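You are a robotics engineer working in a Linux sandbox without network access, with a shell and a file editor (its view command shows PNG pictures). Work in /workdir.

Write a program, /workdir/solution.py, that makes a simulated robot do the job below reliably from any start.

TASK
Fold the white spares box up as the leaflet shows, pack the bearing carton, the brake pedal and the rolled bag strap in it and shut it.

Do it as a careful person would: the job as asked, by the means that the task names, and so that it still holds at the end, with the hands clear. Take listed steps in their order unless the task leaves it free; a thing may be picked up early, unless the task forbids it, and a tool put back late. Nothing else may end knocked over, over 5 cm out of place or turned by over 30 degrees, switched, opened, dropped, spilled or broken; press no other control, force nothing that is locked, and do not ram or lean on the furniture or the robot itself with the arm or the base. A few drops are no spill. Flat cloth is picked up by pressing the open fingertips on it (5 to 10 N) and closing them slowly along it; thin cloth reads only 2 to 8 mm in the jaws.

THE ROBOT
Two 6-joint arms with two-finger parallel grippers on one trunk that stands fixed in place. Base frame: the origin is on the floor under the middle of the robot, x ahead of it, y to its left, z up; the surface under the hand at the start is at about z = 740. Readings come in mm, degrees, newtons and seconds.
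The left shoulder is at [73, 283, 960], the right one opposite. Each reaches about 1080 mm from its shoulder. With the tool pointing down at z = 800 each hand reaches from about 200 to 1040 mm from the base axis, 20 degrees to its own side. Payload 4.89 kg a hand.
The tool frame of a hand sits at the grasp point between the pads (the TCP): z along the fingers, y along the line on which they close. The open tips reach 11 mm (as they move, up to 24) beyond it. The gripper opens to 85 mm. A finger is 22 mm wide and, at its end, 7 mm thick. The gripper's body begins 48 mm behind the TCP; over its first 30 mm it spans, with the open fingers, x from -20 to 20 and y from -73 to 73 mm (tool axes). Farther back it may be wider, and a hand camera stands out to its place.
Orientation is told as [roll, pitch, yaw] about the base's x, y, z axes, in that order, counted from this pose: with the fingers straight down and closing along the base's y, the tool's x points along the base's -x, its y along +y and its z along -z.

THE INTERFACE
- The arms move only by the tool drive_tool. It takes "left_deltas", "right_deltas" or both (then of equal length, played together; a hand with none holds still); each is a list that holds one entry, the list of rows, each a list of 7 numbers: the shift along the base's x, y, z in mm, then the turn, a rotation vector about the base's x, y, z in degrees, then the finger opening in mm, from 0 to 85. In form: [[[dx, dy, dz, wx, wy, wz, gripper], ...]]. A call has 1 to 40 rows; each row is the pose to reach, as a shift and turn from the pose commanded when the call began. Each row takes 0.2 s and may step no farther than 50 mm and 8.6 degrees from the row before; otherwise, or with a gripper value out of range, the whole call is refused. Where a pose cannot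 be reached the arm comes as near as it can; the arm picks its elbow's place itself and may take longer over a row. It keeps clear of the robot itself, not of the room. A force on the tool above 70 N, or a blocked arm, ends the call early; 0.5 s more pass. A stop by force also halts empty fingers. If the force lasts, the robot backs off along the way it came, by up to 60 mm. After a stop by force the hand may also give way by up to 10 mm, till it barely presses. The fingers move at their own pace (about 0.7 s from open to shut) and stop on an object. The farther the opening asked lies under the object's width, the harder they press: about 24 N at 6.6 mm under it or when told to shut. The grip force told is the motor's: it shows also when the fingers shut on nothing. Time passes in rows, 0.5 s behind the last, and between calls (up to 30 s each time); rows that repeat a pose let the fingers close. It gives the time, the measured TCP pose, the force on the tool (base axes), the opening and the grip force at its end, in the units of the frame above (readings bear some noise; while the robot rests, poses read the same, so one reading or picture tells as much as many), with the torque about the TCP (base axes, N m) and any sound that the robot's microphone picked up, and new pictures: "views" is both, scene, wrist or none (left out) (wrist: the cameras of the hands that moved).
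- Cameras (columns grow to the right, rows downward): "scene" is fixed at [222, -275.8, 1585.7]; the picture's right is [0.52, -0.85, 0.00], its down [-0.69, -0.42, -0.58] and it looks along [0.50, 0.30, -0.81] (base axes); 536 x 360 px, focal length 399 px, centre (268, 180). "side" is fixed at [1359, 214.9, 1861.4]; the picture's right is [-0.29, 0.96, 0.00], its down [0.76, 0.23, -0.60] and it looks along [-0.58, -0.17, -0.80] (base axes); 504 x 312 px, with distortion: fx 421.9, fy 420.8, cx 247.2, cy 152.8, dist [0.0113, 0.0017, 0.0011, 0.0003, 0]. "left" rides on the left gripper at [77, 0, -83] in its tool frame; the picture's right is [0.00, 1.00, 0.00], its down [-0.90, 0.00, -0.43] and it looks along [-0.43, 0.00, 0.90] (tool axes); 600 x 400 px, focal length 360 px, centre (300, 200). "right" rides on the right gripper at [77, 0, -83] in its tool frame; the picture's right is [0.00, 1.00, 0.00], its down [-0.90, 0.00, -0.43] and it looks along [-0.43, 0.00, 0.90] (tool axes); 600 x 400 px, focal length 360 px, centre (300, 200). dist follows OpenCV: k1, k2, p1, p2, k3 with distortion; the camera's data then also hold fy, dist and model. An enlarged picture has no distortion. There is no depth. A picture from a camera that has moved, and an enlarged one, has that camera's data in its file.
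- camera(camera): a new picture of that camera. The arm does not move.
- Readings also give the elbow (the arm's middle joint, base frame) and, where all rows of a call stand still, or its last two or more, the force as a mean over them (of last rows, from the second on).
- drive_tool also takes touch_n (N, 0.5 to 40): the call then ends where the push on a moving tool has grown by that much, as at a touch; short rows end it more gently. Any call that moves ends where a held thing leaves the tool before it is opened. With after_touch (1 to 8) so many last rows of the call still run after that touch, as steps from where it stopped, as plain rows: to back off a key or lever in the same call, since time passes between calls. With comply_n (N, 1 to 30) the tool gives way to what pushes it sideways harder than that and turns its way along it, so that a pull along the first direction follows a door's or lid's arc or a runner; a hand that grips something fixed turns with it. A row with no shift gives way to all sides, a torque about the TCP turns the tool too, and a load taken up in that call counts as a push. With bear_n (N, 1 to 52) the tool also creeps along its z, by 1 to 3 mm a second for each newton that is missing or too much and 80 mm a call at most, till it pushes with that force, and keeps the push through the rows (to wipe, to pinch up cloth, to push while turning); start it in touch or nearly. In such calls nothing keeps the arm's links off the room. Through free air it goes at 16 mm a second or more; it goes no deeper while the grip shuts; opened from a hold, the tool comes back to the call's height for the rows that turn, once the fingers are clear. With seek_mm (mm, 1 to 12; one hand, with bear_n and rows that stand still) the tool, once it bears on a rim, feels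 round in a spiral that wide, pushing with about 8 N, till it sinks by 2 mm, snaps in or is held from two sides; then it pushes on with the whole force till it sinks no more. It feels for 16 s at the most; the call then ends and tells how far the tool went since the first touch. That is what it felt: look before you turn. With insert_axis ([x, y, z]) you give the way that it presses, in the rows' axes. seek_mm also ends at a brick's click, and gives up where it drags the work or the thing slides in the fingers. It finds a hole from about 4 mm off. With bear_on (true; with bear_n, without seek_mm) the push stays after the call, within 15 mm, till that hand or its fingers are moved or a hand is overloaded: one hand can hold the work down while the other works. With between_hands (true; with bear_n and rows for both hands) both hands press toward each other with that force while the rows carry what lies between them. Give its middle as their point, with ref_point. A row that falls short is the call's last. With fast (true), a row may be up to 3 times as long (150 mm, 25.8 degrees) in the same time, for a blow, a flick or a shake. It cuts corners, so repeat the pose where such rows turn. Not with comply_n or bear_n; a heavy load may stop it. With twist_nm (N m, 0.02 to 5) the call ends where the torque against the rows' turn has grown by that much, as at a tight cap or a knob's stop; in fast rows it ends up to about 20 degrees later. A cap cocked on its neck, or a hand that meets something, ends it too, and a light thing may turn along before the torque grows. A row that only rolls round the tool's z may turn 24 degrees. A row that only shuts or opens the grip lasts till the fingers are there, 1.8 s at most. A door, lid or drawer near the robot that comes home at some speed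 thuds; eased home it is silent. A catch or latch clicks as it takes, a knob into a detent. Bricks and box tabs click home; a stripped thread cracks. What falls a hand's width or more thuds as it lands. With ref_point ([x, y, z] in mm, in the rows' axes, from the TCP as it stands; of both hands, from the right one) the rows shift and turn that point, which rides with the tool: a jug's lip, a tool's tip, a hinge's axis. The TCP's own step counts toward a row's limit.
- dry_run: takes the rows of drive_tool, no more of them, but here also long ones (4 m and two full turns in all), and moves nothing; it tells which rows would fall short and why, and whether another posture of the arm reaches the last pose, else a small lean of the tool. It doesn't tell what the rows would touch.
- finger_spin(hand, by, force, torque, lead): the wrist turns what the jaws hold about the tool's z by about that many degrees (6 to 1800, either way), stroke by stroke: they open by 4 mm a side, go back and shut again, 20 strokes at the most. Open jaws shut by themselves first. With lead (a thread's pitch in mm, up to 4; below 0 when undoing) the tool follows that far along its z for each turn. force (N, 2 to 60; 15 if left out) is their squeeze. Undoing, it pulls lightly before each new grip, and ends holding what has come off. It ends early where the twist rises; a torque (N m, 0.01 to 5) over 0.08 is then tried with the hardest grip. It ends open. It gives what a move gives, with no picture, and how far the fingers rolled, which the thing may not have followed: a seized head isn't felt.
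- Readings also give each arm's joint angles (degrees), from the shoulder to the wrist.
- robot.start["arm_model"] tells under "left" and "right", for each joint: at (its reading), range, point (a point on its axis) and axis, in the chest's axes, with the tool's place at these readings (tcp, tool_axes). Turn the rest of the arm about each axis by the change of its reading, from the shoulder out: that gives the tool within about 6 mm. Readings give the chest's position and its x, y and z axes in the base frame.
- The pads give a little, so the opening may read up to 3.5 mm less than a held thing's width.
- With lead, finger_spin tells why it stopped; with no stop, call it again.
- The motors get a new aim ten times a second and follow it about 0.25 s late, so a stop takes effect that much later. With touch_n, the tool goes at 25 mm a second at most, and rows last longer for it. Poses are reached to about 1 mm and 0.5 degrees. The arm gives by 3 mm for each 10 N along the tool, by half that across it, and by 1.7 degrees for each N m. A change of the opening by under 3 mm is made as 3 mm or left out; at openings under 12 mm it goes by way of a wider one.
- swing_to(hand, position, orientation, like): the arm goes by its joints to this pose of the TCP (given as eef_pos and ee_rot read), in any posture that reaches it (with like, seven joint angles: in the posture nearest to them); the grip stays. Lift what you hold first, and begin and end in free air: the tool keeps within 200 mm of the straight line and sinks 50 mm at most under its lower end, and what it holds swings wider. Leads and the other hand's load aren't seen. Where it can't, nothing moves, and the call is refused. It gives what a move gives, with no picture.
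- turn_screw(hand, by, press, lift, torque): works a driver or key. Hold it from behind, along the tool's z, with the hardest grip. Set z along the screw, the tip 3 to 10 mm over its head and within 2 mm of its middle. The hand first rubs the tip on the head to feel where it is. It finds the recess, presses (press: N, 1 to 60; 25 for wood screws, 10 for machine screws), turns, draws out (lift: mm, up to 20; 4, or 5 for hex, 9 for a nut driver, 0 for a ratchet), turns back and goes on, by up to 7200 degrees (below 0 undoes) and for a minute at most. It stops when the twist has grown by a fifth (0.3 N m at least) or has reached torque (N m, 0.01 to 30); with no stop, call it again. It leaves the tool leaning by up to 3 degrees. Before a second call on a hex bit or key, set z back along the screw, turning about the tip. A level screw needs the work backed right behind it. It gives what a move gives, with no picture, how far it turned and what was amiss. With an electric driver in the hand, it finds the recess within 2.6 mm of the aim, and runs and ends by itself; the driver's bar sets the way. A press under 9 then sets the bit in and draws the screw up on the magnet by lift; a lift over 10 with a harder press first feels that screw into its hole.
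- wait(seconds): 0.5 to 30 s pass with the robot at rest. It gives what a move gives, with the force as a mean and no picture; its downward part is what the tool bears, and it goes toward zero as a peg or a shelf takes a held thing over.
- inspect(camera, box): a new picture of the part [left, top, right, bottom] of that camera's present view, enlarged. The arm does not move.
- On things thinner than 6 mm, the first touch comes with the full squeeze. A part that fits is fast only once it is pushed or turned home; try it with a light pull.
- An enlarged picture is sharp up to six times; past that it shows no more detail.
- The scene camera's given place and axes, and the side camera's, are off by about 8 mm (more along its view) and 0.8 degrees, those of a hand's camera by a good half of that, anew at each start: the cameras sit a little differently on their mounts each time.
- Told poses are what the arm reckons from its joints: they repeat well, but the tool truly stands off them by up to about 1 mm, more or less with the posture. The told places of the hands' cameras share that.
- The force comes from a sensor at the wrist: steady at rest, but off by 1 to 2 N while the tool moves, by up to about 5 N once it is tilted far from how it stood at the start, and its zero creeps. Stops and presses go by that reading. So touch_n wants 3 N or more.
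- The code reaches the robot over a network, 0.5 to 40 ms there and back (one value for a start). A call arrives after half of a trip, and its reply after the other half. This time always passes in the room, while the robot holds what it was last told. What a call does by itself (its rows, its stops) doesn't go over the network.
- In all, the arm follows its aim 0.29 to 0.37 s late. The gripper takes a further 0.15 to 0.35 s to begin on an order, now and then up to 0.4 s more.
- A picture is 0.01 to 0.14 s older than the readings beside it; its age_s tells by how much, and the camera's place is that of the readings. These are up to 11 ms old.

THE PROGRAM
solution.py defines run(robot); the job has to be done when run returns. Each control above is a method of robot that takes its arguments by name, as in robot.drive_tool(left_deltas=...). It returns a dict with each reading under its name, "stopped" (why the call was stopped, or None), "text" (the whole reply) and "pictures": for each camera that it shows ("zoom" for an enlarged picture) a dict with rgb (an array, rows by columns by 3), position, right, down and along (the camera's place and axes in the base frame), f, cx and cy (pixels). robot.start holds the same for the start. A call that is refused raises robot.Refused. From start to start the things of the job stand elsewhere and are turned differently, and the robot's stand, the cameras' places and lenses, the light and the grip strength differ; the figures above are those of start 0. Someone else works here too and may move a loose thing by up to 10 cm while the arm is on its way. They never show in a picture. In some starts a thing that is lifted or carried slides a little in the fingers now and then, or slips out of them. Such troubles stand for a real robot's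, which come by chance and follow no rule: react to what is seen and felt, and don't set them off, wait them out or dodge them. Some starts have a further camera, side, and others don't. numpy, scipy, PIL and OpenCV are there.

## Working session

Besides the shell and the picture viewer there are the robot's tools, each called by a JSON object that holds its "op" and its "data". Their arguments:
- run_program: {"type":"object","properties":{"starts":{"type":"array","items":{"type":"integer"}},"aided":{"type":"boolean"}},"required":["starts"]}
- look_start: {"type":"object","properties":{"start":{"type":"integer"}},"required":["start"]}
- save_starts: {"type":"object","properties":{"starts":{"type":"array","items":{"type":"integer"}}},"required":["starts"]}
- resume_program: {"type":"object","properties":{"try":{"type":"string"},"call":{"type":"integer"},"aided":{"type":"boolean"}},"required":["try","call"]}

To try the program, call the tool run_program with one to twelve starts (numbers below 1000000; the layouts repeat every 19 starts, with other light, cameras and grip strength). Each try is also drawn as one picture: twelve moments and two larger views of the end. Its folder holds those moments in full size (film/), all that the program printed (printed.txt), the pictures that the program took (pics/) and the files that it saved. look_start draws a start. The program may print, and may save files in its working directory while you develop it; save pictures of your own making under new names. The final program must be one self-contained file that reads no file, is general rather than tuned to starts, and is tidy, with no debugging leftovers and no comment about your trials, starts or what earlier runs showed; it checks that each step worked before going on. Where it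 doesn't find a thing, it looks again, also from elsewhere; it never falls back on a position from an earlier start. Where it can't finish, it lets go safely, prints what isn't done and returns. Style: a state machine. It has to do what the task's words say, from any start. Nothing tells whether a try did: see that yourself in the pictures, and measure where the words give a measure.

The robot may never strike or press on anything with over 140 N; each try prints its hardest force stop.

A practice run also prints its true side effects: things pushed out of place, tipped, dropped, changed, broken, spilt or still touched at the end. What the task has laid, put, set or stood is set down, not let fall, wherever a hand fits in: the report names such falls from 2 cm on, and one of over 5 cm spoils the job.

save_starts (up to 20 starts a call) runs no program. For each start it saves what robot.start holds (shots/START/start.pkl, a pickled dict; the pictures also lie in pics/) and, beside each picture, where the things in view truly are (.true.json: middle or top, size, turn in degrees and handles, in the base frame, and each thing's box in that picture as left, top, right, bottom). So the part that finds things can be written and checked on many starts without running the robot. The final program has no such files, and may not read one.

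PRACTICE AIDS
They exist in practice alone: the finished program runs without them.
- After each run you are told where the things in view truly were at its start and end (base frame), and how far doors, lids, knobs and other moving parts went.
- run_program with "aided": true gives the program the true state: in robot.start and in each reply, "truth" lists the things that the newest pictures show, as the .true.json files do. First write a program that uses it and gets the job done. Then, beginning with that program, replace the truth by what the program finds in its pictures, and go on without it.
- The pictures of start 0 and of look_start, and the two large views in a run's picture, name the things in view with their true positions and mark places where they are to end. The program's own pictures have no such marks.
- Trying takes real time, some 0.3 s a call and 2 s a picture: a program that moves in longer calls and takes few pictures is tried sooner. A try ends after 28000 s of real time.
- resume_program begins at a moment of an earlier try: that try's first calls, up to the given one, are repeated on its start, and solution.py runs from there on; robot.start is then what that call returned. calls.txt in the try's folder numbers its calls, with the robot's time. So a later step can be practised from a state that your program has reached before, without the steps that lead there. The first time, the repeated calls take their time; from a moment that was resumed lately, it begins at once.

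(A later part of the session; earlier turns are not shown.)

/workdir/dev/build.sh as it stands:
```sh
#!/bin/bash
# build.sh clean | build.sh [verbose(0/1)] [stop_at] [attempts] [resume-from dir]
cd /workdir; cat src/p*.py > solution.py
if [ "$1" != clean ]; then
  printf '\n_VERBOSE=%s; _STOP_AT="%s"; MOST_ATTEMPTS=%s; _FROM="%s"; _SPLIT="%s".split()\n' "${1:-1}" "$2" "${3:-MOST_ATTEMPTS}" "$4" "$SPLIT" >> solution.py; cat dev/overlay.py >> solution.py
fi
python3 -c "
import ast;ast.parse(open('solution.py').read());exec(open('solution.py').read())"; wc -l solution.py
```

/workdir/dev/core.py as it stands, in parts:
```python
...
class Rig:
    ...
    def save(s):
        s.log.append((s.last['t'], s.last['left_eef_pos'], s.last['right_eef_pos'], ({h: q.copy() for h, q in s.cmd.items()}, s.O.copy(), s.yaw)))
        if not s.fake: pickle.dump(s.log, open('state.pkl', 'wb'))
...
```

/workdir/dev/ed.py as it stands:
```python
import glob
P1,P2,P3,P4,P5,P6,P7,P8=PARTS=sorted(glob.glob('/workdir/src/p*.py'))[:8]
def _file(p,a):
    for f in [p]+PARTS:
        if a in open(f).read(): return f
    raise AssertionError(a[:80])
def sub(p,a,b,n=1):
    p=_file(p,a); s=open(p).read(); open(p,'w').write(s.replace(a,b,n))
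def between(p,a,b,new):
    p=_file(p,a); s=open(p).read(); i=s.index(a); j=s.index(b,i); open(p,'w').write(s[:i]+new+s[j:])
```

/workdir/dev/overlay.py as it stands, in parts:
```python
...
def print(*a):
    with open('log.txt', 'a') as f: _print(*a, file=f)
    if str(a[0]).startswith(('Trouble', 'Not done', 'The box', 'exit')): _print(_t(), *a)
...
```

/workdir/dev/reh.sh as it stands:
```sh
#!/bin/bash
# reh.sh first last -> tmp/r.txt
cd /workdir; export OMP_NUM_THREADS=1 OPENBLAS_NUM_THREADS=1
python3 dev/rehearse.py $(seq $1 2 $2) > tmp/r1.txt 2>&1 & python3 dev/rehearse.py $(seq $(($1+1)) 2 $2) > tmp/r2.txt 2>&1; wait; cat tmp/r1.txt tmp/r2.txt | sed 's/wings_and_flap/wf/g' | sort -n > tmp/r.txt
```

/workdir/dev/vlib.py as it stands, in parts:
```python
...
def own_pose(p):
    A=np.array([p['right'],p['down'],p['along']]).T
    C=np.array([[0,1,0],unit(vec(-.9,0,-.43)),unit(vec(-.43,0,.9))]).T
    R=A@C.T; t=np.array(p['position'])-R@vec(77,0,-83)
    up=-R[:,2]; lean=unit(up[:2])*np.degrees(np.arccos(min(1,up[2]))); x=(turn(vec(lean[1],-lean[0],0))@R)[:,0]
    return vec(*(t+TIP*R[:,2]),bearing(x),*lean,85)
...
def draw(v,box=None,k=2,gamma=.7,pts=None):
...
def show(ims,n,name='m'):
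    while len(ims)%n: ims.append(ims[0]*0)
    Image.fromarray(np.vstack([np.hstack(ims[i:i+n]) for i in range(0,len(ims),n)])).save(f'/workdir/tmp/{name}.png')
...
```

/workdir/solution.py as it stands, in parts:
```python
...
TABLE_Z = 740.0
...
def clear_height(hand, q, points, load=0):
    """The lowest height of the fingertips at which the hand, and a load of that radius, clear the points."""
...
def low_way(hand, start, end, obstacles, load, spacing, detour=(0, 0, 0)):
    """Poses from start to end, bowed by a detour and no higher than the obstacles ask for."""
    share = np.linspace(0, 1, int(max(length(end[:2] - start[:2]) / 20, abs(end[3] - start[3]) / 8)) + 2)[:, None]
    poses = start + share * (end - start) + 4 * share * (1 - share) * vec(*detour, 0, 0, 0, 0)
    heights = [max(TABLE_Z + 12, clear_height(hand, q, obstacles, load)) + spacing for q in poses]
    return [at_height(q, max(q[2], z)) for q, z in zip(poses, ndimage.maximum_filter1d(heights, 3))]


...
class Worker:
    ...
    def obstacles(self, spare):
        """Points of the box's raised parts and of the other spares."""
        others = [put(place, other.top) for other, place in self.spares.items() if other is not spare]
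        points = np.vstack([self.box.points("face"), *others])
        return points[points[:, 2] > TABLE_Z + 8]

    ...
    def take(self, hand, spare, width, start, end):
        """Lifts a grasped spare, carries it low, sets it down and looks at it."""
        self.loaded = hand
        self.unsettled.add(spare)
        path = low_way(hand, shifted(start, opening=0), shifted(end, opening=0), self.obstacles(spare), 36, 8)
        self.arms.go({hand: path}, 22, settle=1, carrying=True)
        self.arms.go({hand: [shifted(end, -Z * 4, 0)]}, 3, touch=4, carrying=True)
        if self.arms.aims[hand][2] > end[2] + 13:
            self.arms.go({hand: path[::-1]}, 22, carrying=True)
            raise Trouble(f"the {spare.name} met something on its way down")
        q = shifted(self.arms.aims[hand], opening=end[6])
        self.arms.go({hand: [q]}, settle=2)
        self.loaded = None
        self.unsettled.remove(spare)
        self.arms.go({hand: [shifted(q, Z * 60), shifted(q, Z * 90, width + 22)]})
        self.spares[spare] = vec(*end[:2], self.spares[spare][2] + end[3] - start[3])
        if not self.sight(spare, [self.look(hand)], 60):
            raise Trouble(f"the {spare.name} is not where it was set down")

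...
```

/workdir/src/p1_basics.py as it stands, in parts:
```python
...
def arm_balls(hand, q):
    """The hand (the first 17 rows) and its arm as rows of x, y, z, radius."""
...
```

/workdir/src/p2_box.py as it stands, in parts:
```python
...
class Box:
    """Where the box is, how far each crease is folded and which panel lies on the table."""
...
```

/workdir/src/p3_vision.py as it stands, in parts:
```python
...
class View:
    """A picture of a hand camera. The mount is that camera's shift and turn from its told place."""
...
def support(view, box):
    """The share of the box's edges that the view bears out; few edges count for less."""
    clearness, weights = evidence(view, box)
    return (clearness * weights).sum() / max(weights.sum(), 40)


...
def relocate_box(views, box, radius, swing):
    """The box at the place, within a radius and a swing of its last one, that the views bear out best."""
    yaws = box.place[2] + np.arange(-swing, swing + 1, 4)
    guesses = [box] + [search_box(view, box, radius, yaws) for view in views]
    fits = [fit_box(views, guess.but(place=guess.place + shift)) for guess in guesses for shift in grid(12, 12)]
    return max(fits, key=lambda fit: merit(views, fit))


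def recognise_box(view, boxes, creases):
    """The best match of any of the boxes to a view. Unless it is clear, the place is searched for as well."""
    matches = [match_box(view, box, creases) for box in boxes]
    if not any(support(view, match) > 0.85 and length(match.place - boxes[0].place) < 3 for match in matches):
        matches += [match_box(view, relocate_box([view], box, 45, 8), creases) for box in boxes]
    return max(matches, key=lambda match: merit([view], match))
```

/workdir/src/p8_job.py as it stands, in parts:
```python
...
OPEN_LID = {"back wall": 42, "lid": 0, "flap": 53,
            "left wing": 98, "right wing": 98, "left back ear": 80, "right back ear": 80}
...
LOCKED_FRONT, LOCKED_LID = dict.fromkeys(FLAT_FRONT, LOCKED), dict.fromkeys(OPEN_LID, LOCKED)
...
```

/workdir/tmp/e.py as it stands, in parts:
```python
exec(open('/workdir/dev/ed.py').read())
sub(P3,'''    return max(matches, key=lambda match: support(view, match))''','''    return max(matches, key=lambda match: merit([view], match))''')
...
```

```bash
cd /workdir && python3 - <<'EOF'
from PIL import Image, ImageDraw
import glob, numpy as np
names='412_right 417_left 431_left 433_right 438_right 444_left 451_left 455_right 464_right 467_right 480_left 514_right'.split()
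M=Image.new('RGB',(390*4,260*3))
for i,n in enumerate(names):
    im=Image.open(f'/workdir/runs/058_start109/pics/{n}.png').convert('RGB').resize((390,260))
    im=Image.fromarray((255*(np.array(im)/255)**.7).astype('uint8')); ImageDraw.Draw(im).text((4,4),n,fill='yellow'); M.paste(im,(390*(i%4),260*(i//4)))
M.save('/workdir/tmp/m.png')
EOF
sed -n '368,392p' runs/058_start109/calls.txt | tr '\n' ';'
```

```text
368 901.4 s camera;369 902.3 s drive_tool;370 905.8 s drive_tool;371 908.1 s drive_tool;372 912.0 s drive_tool;373 913.0 s drive_tool;374 916.7 s drive_tool;375 917.8 s drive_tool;376 919.5 s drive_tool;377 921.4 s drive_tool;378 922.7 s drive_tool;379 927.4 s drive_tool;380 930.7 s drive_tool;381 931.7 s wait;382 931.7 s camera;383 932.8 s wait;384 932.8 s camera;385 936.9 s drive_tool;386 937.9 s wait;387 938.0 s camera;388 939.0 s wait;389 939.0 s camera;390 943.2 s drive_tool;391 947.8 s drive_tool;392 953.6 s drive_tool;
```

View /workdir/tmp/m.png

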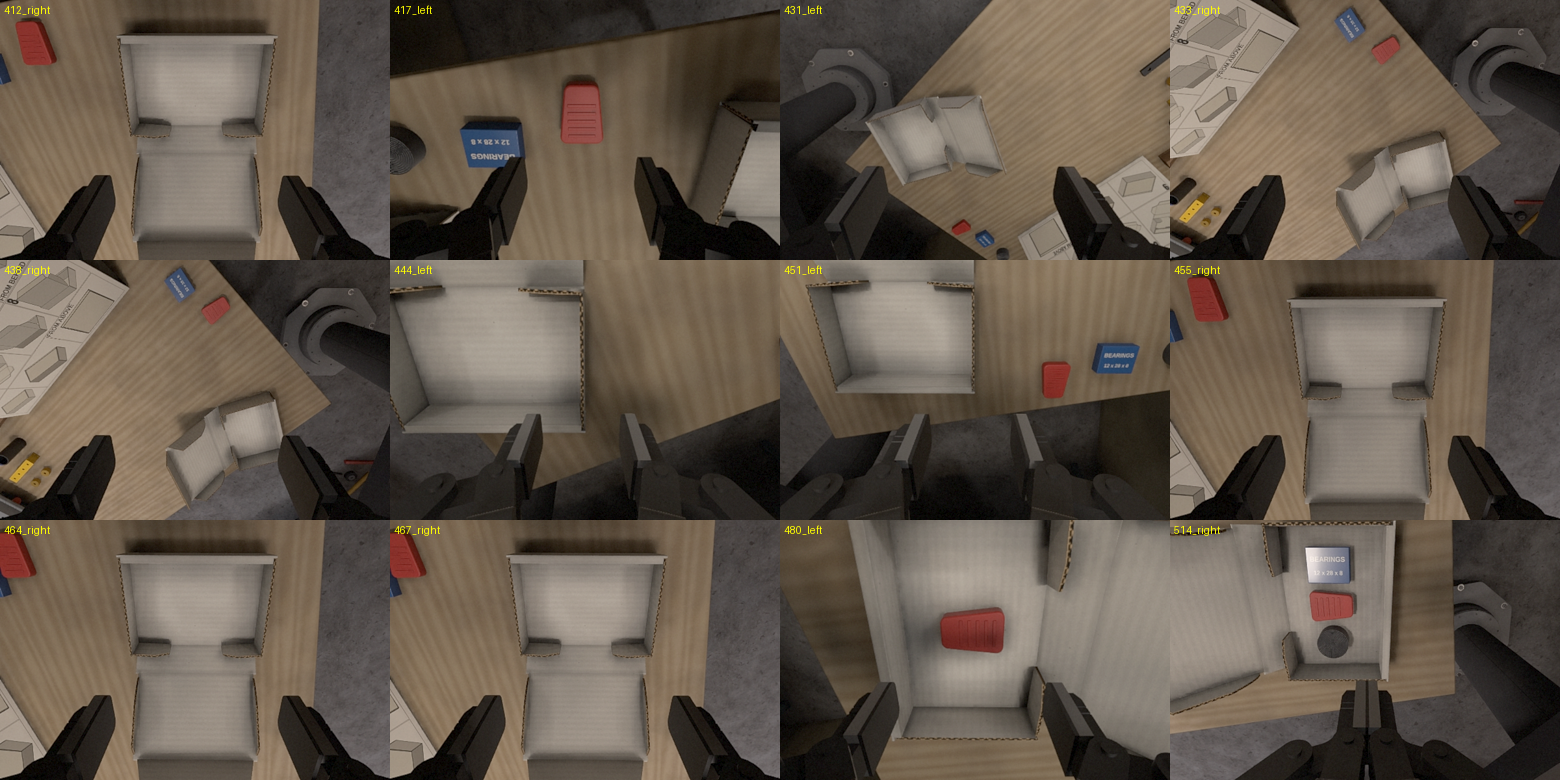

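```bash
cd /workdir && cat runs/058_start109/pics/417_left.json | head -c 600; echo; cat > /tmp/a.py <<'EOF'
exec(open('/workdir/dev/vlib.py').read())
import json
def pv(run,n):
    j=json.load(open(f'/workdir/runs/{run}/pics/{n}.json')); j['rgb']=np.array(Image.open(f'/workdir/runs/{run}/pics/{n}.png').convert('RGB'))
    h=n.split('_')[1]
    return View(j,h,np.zeros(6),arm_balls(h,own_pose(j)))
box=Box((562,0,-55),{**LOCKED_FRONT,**OPEN_LID})
V={n:pv('058_start109',n) for n in '412_right 417_left 431_left 433_right 444_left'.split()}
b=recognise_box(V['412_right'],[box],{}); print(b.place,support(V['412_right'],b))
b2=relocate_box([V['431_left'],V['433_right']],b,140,48); print(b2.place)
show([draw(V['417_left'],b,1),draw(V['417_left'],b2,1),draw(V['431_left'],b,1),draw(V['431_left'],b2,1)],2)
EOF
python3 /tmp/a.py
```

```text
{"position": [575.5, -253.3, 939.5], "right": [-0.5859, 0.8103, -0.0017], "down": [0.7322, 0.5303, 0.4275], "along": [0.3473, 0.2492, -0.904], "f": 360.3, "cx": 300.0, "cy": 200.0, "age_s": 0.033}
[565.02   4.2  -55.52] 0.8639493735554891
[532.09  96.14 -71.22]
```

View /workdir/tmp/m.png

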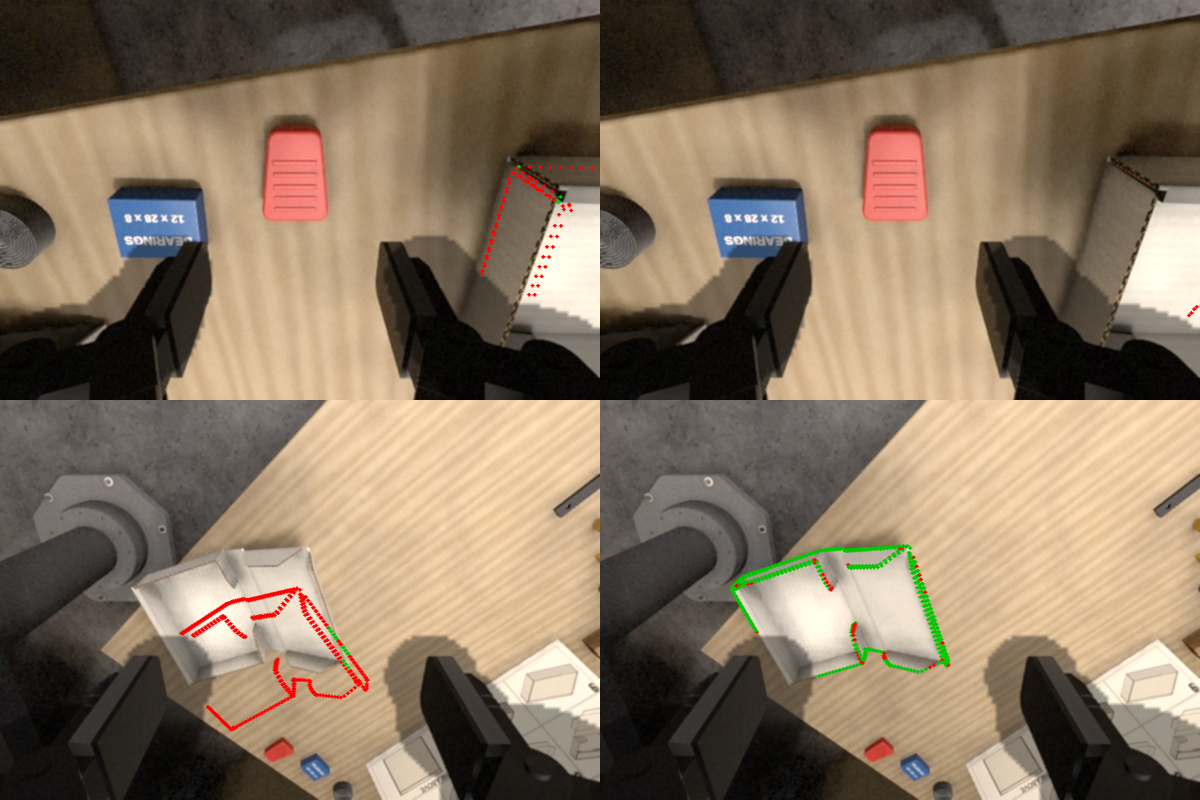

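```bash
cd /workdir && python3 - <<'EOF'
exec(open('/workdir/dev/ed.py').read())
sub(P6,'heights = [max(TABLE_Z + 12, clear_height(hand, q, obstacles, load)) + spacing for q in poses]','heights = [max(TABLE_Z + 22, clear_height(hand, q, obstacles, load) + spacing) for q in poses]')
sub(P7,'self.obstacles(spare), 36, 8)','self.obstacles(spare), 36, 16)')
sub(P7,'"""Lifts a grasped spare, carries it low, sets it down and looks at it."""','"""Lifts a grasped spare, carries it low but with room to sag in the fingers, sets it down and looks at it."""')
EOF
dev/build.sh clean; awk 'length>120' solution.py; dev/reh.sh 0 18; grep -c . tmp/r.txt; grep -i "trouble\|not done\|error" tmp/r.txt; cut -c1-100 tmp/r.txt | awk '{for(i=1;i<=NF;i++) if($i ~ /^[RGT]-?[0-9]+@/) printf "%s ", $i; print ""}' | tr '\n' '|'; cp solution.py tmp/solution_059.py
```

```text
1871 solution.py
19
R12@pack:365 G14@shut:438 T21@pack:365 |R26@survey:61 G14@shut:438 T67@pack:365 |R21@roll_front:217 G14@shut:438 T35@pack:365 |R16@pack:365 G14@shut:438 T4@first_side:74 |R14@gather:289 G14@shut:438 T6@pack:365 |R5@wf:321 G14@shut:438 T-13@wf:321 |R14@gather:289 G14@shut:438 T6@pack:365 |R15@gather:289 G14@shut:438 T13@pack:365 |R22@survey:61 G14@shut:438 T10@gather:289 |R41@wf:318 G14@shut:438 T8@pack:365 |R21@first_side:74 G14@shut:438 T28@pack:365 |R27@pack:365 G14@shut:438 T33@wf:321 |R43@survey:76 G14@shut:438 T25@wf:321 |R21@roll_front:217 G14@shut:438 T12@pack:365 |R35@first_side:74 G14@shut:438 T-0@first_side:74 |R10@gather:289 G14@shut:438 T3@first_side:74 |R24@pack:365 G14@shut:438 T20@pack:365 |R20@gather:289 G14@shut:438 T28@gather:289 |R21@gather:289 G14@shut:438 T53@gather:289 |
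```

{"op": "run_program", "data": {"starts": [112,113,114,115,116,117,118,128,204,205,206,207]}}

```text
start 112: the program ran to its end; ended at 1094 s after 447 calls; force stops 0; side effects: none; picture: runs/059_start112/film.png
truly, at the start (base frame, mm): white spares box middle [570.0, 64.0, 741.0], turned -112.0 degrees; bearing carton middle [683.0, -188.0, 749.0], turned 136.0 degrees; white spares box inside top [571.0, 64.0, 743.0], turned -112.0 degrees; brake pedal middle [497.0, -84.0, 749.0], turned 48.0 degrees; rolled bag strap middle [883.0, -22.0, 749.0], turned -46.0 degrees; white spares box left front ear middle [527.0, 204.0, 741.0], turned to -0.0 degrees (shut 90.0, open 0.0); white spares box left side middle [612.0, 170.0, 741.0], turned to 0.0 degrees (shut 90.0, open 0.0); white spares box front wall middle [487.0, 98.0, 741.0], turned to -0.0 degrees (shut 90.0, open 0.0); white spares box wall top middle [463.0, 107.0, 741.0], turned to 0.0 degrees (shut 90.0, open 0.0); white spares box inner wall middle [439.0, 117.0, 741.0], turned to 0.0 degrees (shut 90.0, open 0.0); white spares box left back ear middle [694.0, 137.0, 741.0], turned to 0.0 degrees (shut 90.0, open 0.0); white spares box back wall middle [653.0, 31.0, 741.0], turned to -0.0 degrees (shut 90.0, open 0.0); white spares box right front ear middle [442.0, -7.0, 741.0], turned to 0.0 degrees (shut 90.0, open 0.0); white spares box right side middle [527.0, -42.0, 741.0], turned to -0.0 degrees (shut 90.0, open 0.0); white spares box right lid wing middle [694.0, -97.0, 741.0], turned to 0.0 degrees (shut 90.0, open 0.0); white spares box right back ear middle [610.0, -74.0, 741.0], turned to 0.0 degrees (shut 90.0, open 0.0)
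truly, at the end (base frame, mm): white spares box middle [556.0, -2.0, 741.0], turned -54.0 degrees; bearing carton middle [590.0, -40.0, 752.0], turned 36.0 degrees; white spares box inside top [558.0, -1.0, 743.0], turned -54.0 degrees; brake pedal middle [561.0, -1.0, 751.0], turned 36.0 degrees; rolled bag strap middle [531.0, 41.0, 752.0], turned -41.0 degrees; white spares box right front ear middle [541.0, -91.0, 764.0], turned to 89.6 degrees (shut 90.0, open 0.0); white spares box wall top middle [505.0, -39.0, 787.0], turned to 87.9 degrees (shut 90.0, open 0.0); white spares box left side middle [503.0, 72.0, 764.0], turned to 89.7 degrees (shut 90.0, open 0.0); white spares box left lid wing middle [511.0, 69.0, 770.0], turned to 98.5 degrees (shut 90.0, open 0.0); white spares box left back ear middle [570.0, 88.0, 764.0], turned to 89.4 degrees (shut 90.0, open 0.0); white spares box front wall middle [502.0, -41.0, 764.0], turned to 89.3 degrees (shut 90.0, open 0.0)
truly, parts that move: white spares box left front ear turns from 90 (shut) to 0 (open) degrees: -0 at the start, -67.9 to 153.6 on the way, 89.6 at the end; white spares box left side turns from 90 (shut) to 0 (open) degrees: 0 at the start, 0 to 157.3 on the way, 89.7 at the end; white spares box front wall turns from 90 (shut) to 0 (open) degrees: -0 at the start, -0 to 90.6 on the way, 89.3 at the end; white spares box wall top turns from 90 (shut) to 0 (open) degrees: 0 at the start, 0 to 97.7 on the way, 87.9 at the end; white spares box inner wall turns from 90 (shut) to 0 (open) degrees: 0 at the start, -0.2 to 109.7 on the way, 91.2 at the end; white spares box left back ear turns from 90 (shut) to 0 (open) degrees: 0 at the start, -67.9 to 153.1 on the way, 89.4 at the end; white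 spares box back wall turns from 90 (shut) to 0 (open) degrees: -0 at the start, -0.9 to 90.6 on the way, 87.2 at the end; white spares box right front ear turns from 90 (shut) to 0 (open) degrees: 0 at the start, -65.1 to 152.5 on the way, 89.6 at the end
The box is folded, packed and shut.

start 113: the program ran to its end; ended at 1017 s after 407 calls; force stops 0; side effects: none; picture: runs/059_start113/film.png
truly, at the start (base frame, mm): white spares box middle [688.0, 56.0, 742.0], turned -23.0 degrees; bearing carton middle [713.0, -238.0, 749.0], turned 116.0 degrees; white spares box inside top [689.0, 57.0, 743.0], turned -23.0 degrees; brake pedal middle [504.0, -80.0, 748.0], turned 68.0 degrees; rolled bag strap middle [1054.0, 123.0, 749.0], turned -110.0 degrees; white spares box left back ear middle [617.0, 182.0, 742.0], turned to 0.0 degrees (shut 90.0, open 0.0); white spares box left side middle [583.0, 100.0, 742.0], turned to -0.0 degrees (shut 90.0, open 0.0); white spares box left lid wing middle [661.0, 258.0, 742.0], turned to 0.0 degrees (shut 90.0, open 0.0); white spares box left front ear middle [548.0, 15.0, 742.0], turned to -0.0 degrees (shut 90.0, open 0.0); white spares box inner wall middle [634.0, -74.0, 742.0], turned to 0.0 degrees (shut 90.0, open 0.0); white spares box back wall middle [723.0, 138.0, 742.0], turned to -0.0 degrees (shut 90.0, open 0.0); white spares box wall top middle [644.0, -50.0, 742.0], turned to 0.0 degrees (shut 90.0, open 0.0); white spares box lid middle [755.0, 216.0, 742.0], turned to 0.1 degrees (shut 90.0, open 0.0); white spares box right front ear middle [758.0, -73.0, 742.0], turned to -0.0 degrees (shut 90.0, open 0.0); white spares box front wall middle [654.0, -26.0,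 742.0], turned to -0.1 degrees (shut 90.0, open 0.0); box leaflet middle [997.0, -266.0, 873.0], turned -129.0 degrees
truly, at the end (base frame, mm): white spares box middle [571.0, -8.0, 741.0], turned -55.0 degrees; bearing carton middle [604.0, -46.0, 752.0], turned 35.0 degrees; white spares box inside top [572.0, -7.0, 743.0], turned -55.0 degrees; brake pedal middle [575.0, -8.0, 751.0], turned 35.0 degrees; rolled bag strap middle [546.0, 36.0, 752.0], turned -75.0 degrees; white spares box right front ear middle [556.0, -97.0, 764.0], turned to 89.6 degrees (shut 90.0, open 0.0); white spares box wall top middle [519.0, -45.0, 787.0], turned to 86.2 degrees (shut 90.0, open 0.0); white spares box left side middle [518.0, 66.0, 764.0], turned to 90.0 degrees (shut 90.0, open 0.0); white spares box left lid wing middle [525.0, 63.0, 770.0], turned to 98.3 degrees (shut 90.0, open 0.0); white spares box front wall middle [516.0, -47.0, 764.0], turned to 89.3 degrees (shut 90.0, open 0.0); white spares box left back ear middle [584.0, 82.0, 764.0], turned to 89.4 degrees (shut 90.0, open 0.0)
truly, parts that move: white spares box left back ear turns from 90 (shut) to 0 (open) degrees: 0 at the start, -69.8 to 152.4 on the way, 89.4 at the end; white spares box left side turns from 90 (shut) to 0 (open) degrees: -0 at the start, -0 to 157.9 on the way, 90 at the end; white spares box left lid wing turns from 90 (shut) to 0 (open) degrees: 0 at the start, 0 to 165 on the way, 98.3 at the end; white spares box left front ear turns from 90 (shut) to 0 (open) degrees: -0 at the start, -69.9 to 152.7 on the way, 89.6 at the end; white spares box inner wall turns from 90 (shut) to 0 (open) degrees: 0 at the start, -0.3 to 108.6 on the way, 92.9 at the end; white spares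 box back wall turns from 90 (shut) to 0 (open) degrees: -0 at the start, -1.1 to 90.5 on the way, 87.2 at the end; white spares box wall top turns from 90 (shut) to 0 (open) degrees: 0 at the start, 0 to 98.4 on the way, 86.2 at the end; white spares box lid turns from 90 (shut) to 0 (open) degrees: 0.1 at the start, -0.3 to 92.5 on the way, 92.5 at the end
The box is folded, packed and shut.

start 114: the program ran to its end; ended at 1061 s after 420 calls; force stops 0; side effects: none; picture: runs/059_start114/film.png
truly, at the start (base frame, mm): white spares box middle [601.0, 30.0, 742.0], turned 24.0 degrees; bearing carton middle [615.0, -209.0, 749.0], turned -30.0 degrees; white spares box inside top [600.0, 31.0, 743.0], turned 24.0 degrees; brake pedal middle [387.0, -59.0, 748.0], turned -125.0 degrees; rolled bag strap middle [832.0, 202.0, 749.0], turned -61.0 degrees; white spares box right lid wing middle [622.0, 233.0, 742.0], turned to 0.0 degrees (shut 90.0, open 0.0); white spares box right back ear middle [667.0, 157.0, 742.0], turned to 0.0 degrees (shut 90.0, open 0.0); white spares box lid middle [529.0, 187.0, 742.0], turned to 0.1 degrees (shut 90.0, open 0.0); white spares box back wall middle [564.0, 111.0, 742.0], turned to -0.1 degrees (shut 90.0, open 0.0); white spares box lid flap middle [496.0, 260.0, 742.0], turned to -0.0 degrees (shut 90.0, open 0.0); white spares box left front ear middle [535.0, -101.0, 742.0], turned to -0.0 degrees (shut 90.0, open 0.0); white spares box right side middle [704.0, 77.0, 742.0], turned to -0.0 degrees (shut 90.0, open 0.0); white spares box inner wall middle [659.0, -98.0, 742.0], turned to 0.0 degrees (shut 90.0, open 0.0); white spares box wall top middle [648.0, -75.0, 742.0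], turned to 0.0 degrees (shut 90.0, open 0.0); white spares box left side middle [497.0, -18.0, 742.0], turned to -0.0 degrees (shut 90.0, open 0.0); white spares box front wall middle [638.0, -52.0, 742.0], turned to -0.1 degrees (shut 90.0, open 0.0)
truly, at the end (base frame, mm): white spares box middle [536.0, -3.0, 741.0], turned -55.0 degrees; bearing carton middle [571.0, -41.0, 752.0], turned 35.0 degrees; white spares box inside top [538.0, -2.0, 743.0], turned -55.0 degrees; brake pedal middle [542.0, -1.0, 751.0], turned -145.0 degrees; rolled bag strap middle [513.0, 41.0, 752.0], turned -56.0 degrees; white spares box right front ear middle [521.0, -91.0, 764.0], turned to 89.6 degrees (shut 90.0, open 0.0); white spares box wall top middle [484.0, -40.0, 787.0], turned to 87.9 degrees (shut 90.0, open 0.0); white spares box left back ear middle [550.0, 88.0, 764.0], turned to 89.4 degrees (shut 90.0, open 0.0); white spares box left lid wing middle [491.0, 69.0, 770.0], turned to 97.7 degrees (shut 90.0, open 0.0); white spares box left side middle [483.0, 72.0, 764.0], turned to 89.7 degrees (shut 90.0, open 0.0); white spares box right side middle [589.0, -78.0, 764.0], turned to 89.6 degrees (shut 90.0, open 0.0); white spares box right lid wing middle [589.0, -70.0, 770.0], turned to 98.2 degrees (shut 90.0, open 0.0); white spares box front wall middle [482.0, -42.0, 764.0], turned to 89.3 degrees (shut 90.0, open 0.0); white spares box lid flap middle [491.0, -35.0, 769.0], turned to 87.1 degrees (shut 90.0, open 0.0); white spares box inner wall middle [488.0, -38.0, 765.0], turned to 91.2 degrees (shut 90.0, open 0.0)
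truly, parts that move: white spares box right lid wing turns from 90 (shut) to 0 (open) degrees: 0 at the start, 0 to 164.9 on the way, 98.2 at the end; white spares box right back ear turns from 90 (shut) to 0 (open) degrees: 0 at the start, -63.2 to 154.8 on the way, 89.4 at the end; white spares box lid turns from 90 (shut) to 0 (open) degrees: 0.1 at the start, -0.3 to 92.3 on the way, 92.3 at the end; white spares box back wall turns from 90 (shut) to 0 (open) degrees: -0.1 at the start, -0.9 to 90.6 on the way, 87.2 at the end; white spares box lid flap turns from 90 (shut) to 0 (open) degrees: -0 at the start, -0 to 105 on the way, 87.1 at the end; white spares box left front ear turns from 90 (shut) to 0 (open) degrees: -0 at the start, -68.2 to 153.2 on the way, 89.6 at the end; white spares box right side turns from 90 (shut) to 0 (open) degrees: -0 at the start, -0 to 155.8 on the way, 89.6 at the end; white spares box inner wall turns from 90 (shut) to 0 (open) degrees: 0 at the start, -0.1 to 109.4 on the way, 91.2 at the end
The box is folded, packed and shut.

start 115: the program ran to its end; ended at 1065 s after 420 calls; force stops 0; side effects: none; picture: runs/059_start115/film.png
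truly, at the start (base frame, mm): white spares box middle [728.0, 69.0, 741.0], turned -124.0 degrees; bearing carton middle [509.0, -62.0, 749.0], turned -163.0 degrees; white spares box inside top [730.0, 68.0, 743.0], turned -124.0 degrees; brake pedal middle [621.0, -195.0, 748.0], turned 21.0 degrees; rolled bag strap middle [897.0, 262.0, 749.0], turned 11.0 degrees; white spares box left front ear middle [715.0, 215.0, 741.0], turned to -0.0 degrees (shut 90.0, open 0.0); white spares box inner wall middle [611.0, 147.0, 741.0], turned to 0.0 degrees (shut 90.0, open 0.0); white spares box wall top middle [633.0, 133.0, 741.0], turned to -0.0 degrees (shut 90.0, open 0.0); white spares box front wall middle [654.0, 119.0, 741.0], turned to -0.0 degrees (shut 90.0, open 0.0); white spares box right back ear middle [739.0, -75.0, 741.0], turned to 0.0 degrees (shut 90.0, open 0.0); white spares box left side middle [792.0, 164.0, 741.0], turned to 0.0 degrees (shut 90.0, open 0.0); white spares box right lid wing middle [817.0, -115.0, 741.0], turned to 0.0 degrees (shut 90.0, open 0.0); white spares box right side middle [665.0, -26.0, 741.0], turned to 0.0 degrees (shut 90.0, open 0.0); box leaflet middle [1023.0, -255.0, 873.0], turned -132.0 degrees; white spares box right front ear middle [589.0, 25.0, 741.0], turned to -0.0 degrees (shut 90.0, open 0.0); white spares box left back ear middle [865.0, 115.0, 741.0], turned to 0.0 degrees (shut 90.0, open 0.0)
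truly, at the end (base frame, mm): white spares box middle [570.0, -12.0, 741.0], turned -55.0 degrees; bearing carton middle [604.0, -52.0, 752.0], turned -145.0 degrees; white spares box inside top [572.0, -11.0, 743.0], turned -55.0 degrees; brake pedal middle [574.0, -11.0, 751.0], turned 35.0 degrees; rolled bag strap middle [545.0, 32.0, 752.0], turned 17.0 degrees; white spares box right front ear middle [555.0, -100.0, 764.0], turned to 89.6 degrees (shut 90.0, open 0.0); white spares box wall top middle [518.0, -49.0, 787.0], turned to 89.5 degrees (shut 90.0, open 0.0); white spares box front wall middle [515.0, -51.0, 764.0], turned to 89.3 degrees (shut 90.0, open 0.0); white spares box lid flap middle [525.0, -44.0, 769.0], turned to 87.1 degrees (shut 90.0, open 0.0); white spares box inner wall middle [521.0, -46.0, 764.0], turned to 89.6 degrees (shut 90.0, open 0.0); white spares box left side middle [517.0, 63.0, 764.0], turned to 90.1 degrees (shut 90.0, open 0.0); white spares box left lid wing middle [525.0, 60.0, 770.0], turned to 97.4 degrees (shut 90.0, open 0.0); white spares box right side middle [623.0, -87.0, 764.0], turned to 89.2 degrees (shut 90.0, open 0.0)
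truly, parts that move: white spares box left front ear turns from 90 (shut) to 0 (open) degrees: -0 at the start, -68.5 to 152.8 on the way, 89.6 at the end; white spares box inner wall turns from 90 (shut) to 0 (open) degrees: 0 at the start, -0.3 to 108.5 on the way, 89.6 at the end; white spares box wall top turns from 90 (shut) to 0 (open) degrees: -0 at the start, -0 to 98.1 on the way, 89.5 at the end; white spares box front wall turns from 90 (shut) to 0 (open) degrees: -0 at the start, -0 to 90.6 on the way, 89.3 at the end; white spares box right back ear turns from 90 (shut) to 0 (open) degrees: 0 at the start, -62.1 to 151.9 on the way, 89.3 at the end; white spares box left side turns from 90 (shut) to 0 (open) degrees: 0 at the start, 0 to 157.5 on the way, 90.1 at the end; white spares box right lid wing turns from 90 (shut) to 0 (open) degrees: 0 at the start, 0 to 165.8 on the way, 98.9 at the end; white spares box right side turns from 90 (shut) to 0 (open) degrees: 0 at the start, 0 to 155.5 on the way, 89.2 at the end
The box is folded, packed and shut.

start 116: the program ran to its end; ended at 1004 s after 416 calls; force stops 0; side effects: none; picture: runs/059_start116/film.png
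truly, at the start (base frame, mm): white spares box middle [805.0, -86.0, 742.0], turned 10.0 degrees; bearing carton middle [666.0, -288.0, 749.0], turned 99.0 degrees; white spares box inside top [804.0, -84.0, 743.0], turned 10.0 degrees; brake pedal middle [589.0, -80.0, 748.0], turned 30.0 degrees; rolled bag strap middle [998.0, 41.0, 749.0], turned -83.0 degrees; white spares box left front ear middle [708.0, -196.0, 742.0], turned to -0.0 degrees (shut 90.0, open 0.0); white spares box left side middle [692.0, -106.0, 742.0], turned to -0.0 degrees (shut 90.0, open 0.0); white spares box inner wall middle [829.0, -225.0, 742.0], turned to 0.0 degrees (shut 90.0, open 0.0); white spares box wall top middle [825.0, -200.0, 742.0], turned to 0.0 degrees (shut 90.0, open 0.0); white spares box front wall middle [820.0, -174.0, 742.0], turned to -0.1 degrees (shut 90.0, open 0.0); white spares box left lid wing middle [672.0, 69.0, 742.0], turned to 0.0 degrees (shut 90.0, open 0.0); white spares box left back ear middle [677.0, -18.0, 742.0], turned to 0.0 degrees (shut 90.0, open 0.0); white spares box lid flap middle [761.0, 163.0, 742.0], turned to -0.0 degrees (shut 90.0, open 0.0); white spares box lid middle [775.0, 85.0, 742.0], turned to 0.1 degrees (shut 90.0, open 0.0); white spares box back wall middle [789.0, 2.0, 742.0], turned to -0.0 degrees (shut 90.0, open 0.0); white spares box right front ear middle [933.0, -157.0, 742.0], turned to -0.0 degrees (shut 90.0, open 0.0)
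truly, at the end (base frame, mm): white spares box middle [570.0, -40.0, 741.0], turned -55.0 degrees; bearing carton middle [602.0, -79.0, 752.0], turned 34.0 degrees; white spares box inside top [571.0, -39.0, 743.0], turned -55.0 degrees; brake pedal middle [574.0, -37.0, 751.0], turned 34.0 degrees; rolled bag strap middle [545.0, 4.0, 752.0], turned -80.0 degrees; white spares box right front ear middle [553.0, -128.0, 764.0], turned to 89.6 degrees (shut 90.0, open 0.0); white spares box wall top middle [517.0, -76.0, 787.0], turned to 85.8 degrees (shut 90.0, open 0.0); white spares box front wall middle [515.0, -78.0, 764.0], turned to 89.4 degrees (shut 90.0, open 0.0); white spares box inner wall middle [520.0, -74.0, 765.0], turned to 93.3 degrees (shut 90.0, open 0.0); white spares box lid flap middle [524.0, -71.0, 769.0], turned to 86.9 degrees (shut 90.0, open 0.0); white spares box right side middle [622.0, -116.0, 764.0], turned to 89.1 degrees (shut 90.0, open 0.0); white spares box right lid wing middle [621.0, -107.0, 770.0], turned to 98.8 degrees (shut 90.0, open 0.0)
truly, parts that move: white spares box left front ear turns from 90 (shut) to 0 (open) degrees: -0 at the start, -68.3 to 154.6 on the way, 89.6 at the end; white spares box left side turns from 90 (shut) to 0 (open) degrees: -0 at the start, -0 to 157.4 on the way, 90.1 at the end; white spares box inner wall turns from 90 (shut) to 0 (open) degrees: 0 at the start, -0.9 to 109.2 on the way, 93.3 at the end; white spares box wall top turns from 90 (shut) to 0 (open) degrees: 0 at the start, -0.1 to 97.7 on the way, 85.8 at the end; white spares box front wall turns from 90 (shut) to 0 (open) degrees: -0.1 at the start, -0.1 to 90.6 on the way, 89.4 at the end; white spares box left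 lid wing turns from 90 (shut) to 0 (open) degrees: 0 at the start, 0 to 163.8 on the way, 97.7 at the end; white spares box left back ear turns from 90 (shut) to 0 (open) degrees: 0 at the start, -68.3 to 152.8 on the way, 89.4 at the end; white spares box lid flap turns from 90 (shut) to 0 (open) degrees: -0 at the start, -0 to 101.7 on the way, 86.9 at the end
The box is folded, packed and shut.

start 117: the program ran to its end; ended at 1020 s after 405 calls; force stops 0; side effects: none; picture: runs/059_start117/film.png
truly, at the start (base frame, mm): white spares box middle [567.0, 6.0, 741.0], turned -114.0 degrees; bearing carton middle [497.0, -271.0, 749.0], turned 175.0 degrees; white spares box inside top [569.0, 5.0, 743.0], turned -114.0 degrees; brake pedal middle [427.0, -191.0, 748.0], turned -164.0 degrees; rolled bag strap middle [717.0, 233.0, 749.0], turned -168.0 degrees; box leaflet middle [808.0, -327.0, 873.0], turned -127.0 degrees; white spares box left front ear middle [529.0, 147.0, 741.0], turned to -0.0 degrees (shut 90.0, open 0.0); white spares box left side middle [613.0, 110.0, 741.0], turned to 0.0 degrees (shut 90.0, open 0.0); white spares box front wall middle [485.0, 42.0, 741.0], turned to -0.0 degrees (shut 90.0, open 0.0); white spares box wall top middle [462.0, 52.0, 741.0], turned to -0.0 degrees (shut 90.0, open 0.0); white spares box inner wall middle [438.0, 62.0, 741.0], turned to 0.0 degrees (shut 90.0, open 0.0); white spares box left back ear middle [694.0, 74.0, 741.0], turned to 0.0 degrees (shut 90.0, open 0.0); white spares box back wall middle [649.0, -30.0, 741.0], turned to -0.0 degrees (shut 90.0, open 0.0); white spares box right lid wing middle [687.0, -160.0, 741.0], turned to 0.0 degrees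 (shut 90.0, open 0.0); white spares box right front ear middle [437.0, -62.0, 741.0], turned to -0.0 degrees (shut 90.0, open 0.0); white spares box right side middle [521.0, -99.0, 741.0], turned to 0.0 degrees (shut 90.0, open 0.0)
truly, at the end (base frame, mm): white spares box middle [537.0, 8.0, 741.0], turned -55.0 degrees; bearing carton middle [570.0, -33.0, 752.0], turned -146.0 degrees; white spares box inside top [538.0, 9.0, 743.0], turned -55.0 degrees; brake pedal middle [541.0, 9.0, 751.0], turned -146.0 degrees; rolled bag strap middle [511.0, 51.0, 752.0], turned -163.0 degrees; white spares box right front ear middle [521.0, -81.0, 764.0], turned to 89.6 degrees (shut 90.0, open 0.0); white spares box left lid wing middle [491.0, 79.0, 770.0], turned to 97.8 degrees (shut 90.0, open 0.0); white spares box left side middle [484.0, 83.0, 764.0], turned to 89.7 degrees (shut 90.0, open 0.0); white spares box left back ear middle [551.0, 98.0, 764.0], turned to 89.4 degrees (shut 90.0, open 0.0); box leaflet middle [808.0, -327.0, 873.0], turned -127.0 degrees; white spares box wall top middle [484.0, -29.0, 787.0], turned to 87.5 degrees (shut 90.0, open 0.0); white spares box right side middle [589.0, -68.0, 764.0], turned to 89.1 degrees (shut 90.0, open 0.0)
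truly, parts that move: white spares box left front ear turns from 90 (shut) to 0 (open) degrees: -0 at the start, -68.1 to 154.2 on the way, 89.6 at the end; white spares box left side turns from 90 (shut) to 0 (open) degrees: 0 at the start, 0 to 157.3 on the way, 89.7 at the end; white spares box front wall turns from 90 (shut) to 0 (open) degrees: -0 at the start, -0 to 90.6 on the way, 89.3 at the end; white spares box wall top turns from 90 (shut) to 0 (open) degrees: -0 at the start, -0 to 97.9 on the way, 87.5 at the end; white spares box inner wall turns from 90 (shut) to 0 (open) degrees: 0 at the start, -0.1 to 108.6 on the way, 91.5 at the end; white spares box left back ear turns from 90 (shut) to 0 (open) degrees: 0 at the start, -68 to 153.7 on the way, 89.4 at the end; white spares box back wall turns from 90 (shut) to 0 (open) degrees: -0 at the start, -1 to 90.6 on the way, 87.2 at the end; white spares box right lid wing turns from 90 (shut) to 0 (open) degrees: 0 at the start, 0 to 163.6 on the way, 97.4 at the end
The box is folded, packed and shut.

start 118: the program ran to its end; ended at 1045 s after 419 calls; force stops 0; side effects: none; picture: runs/059_start118/film.png
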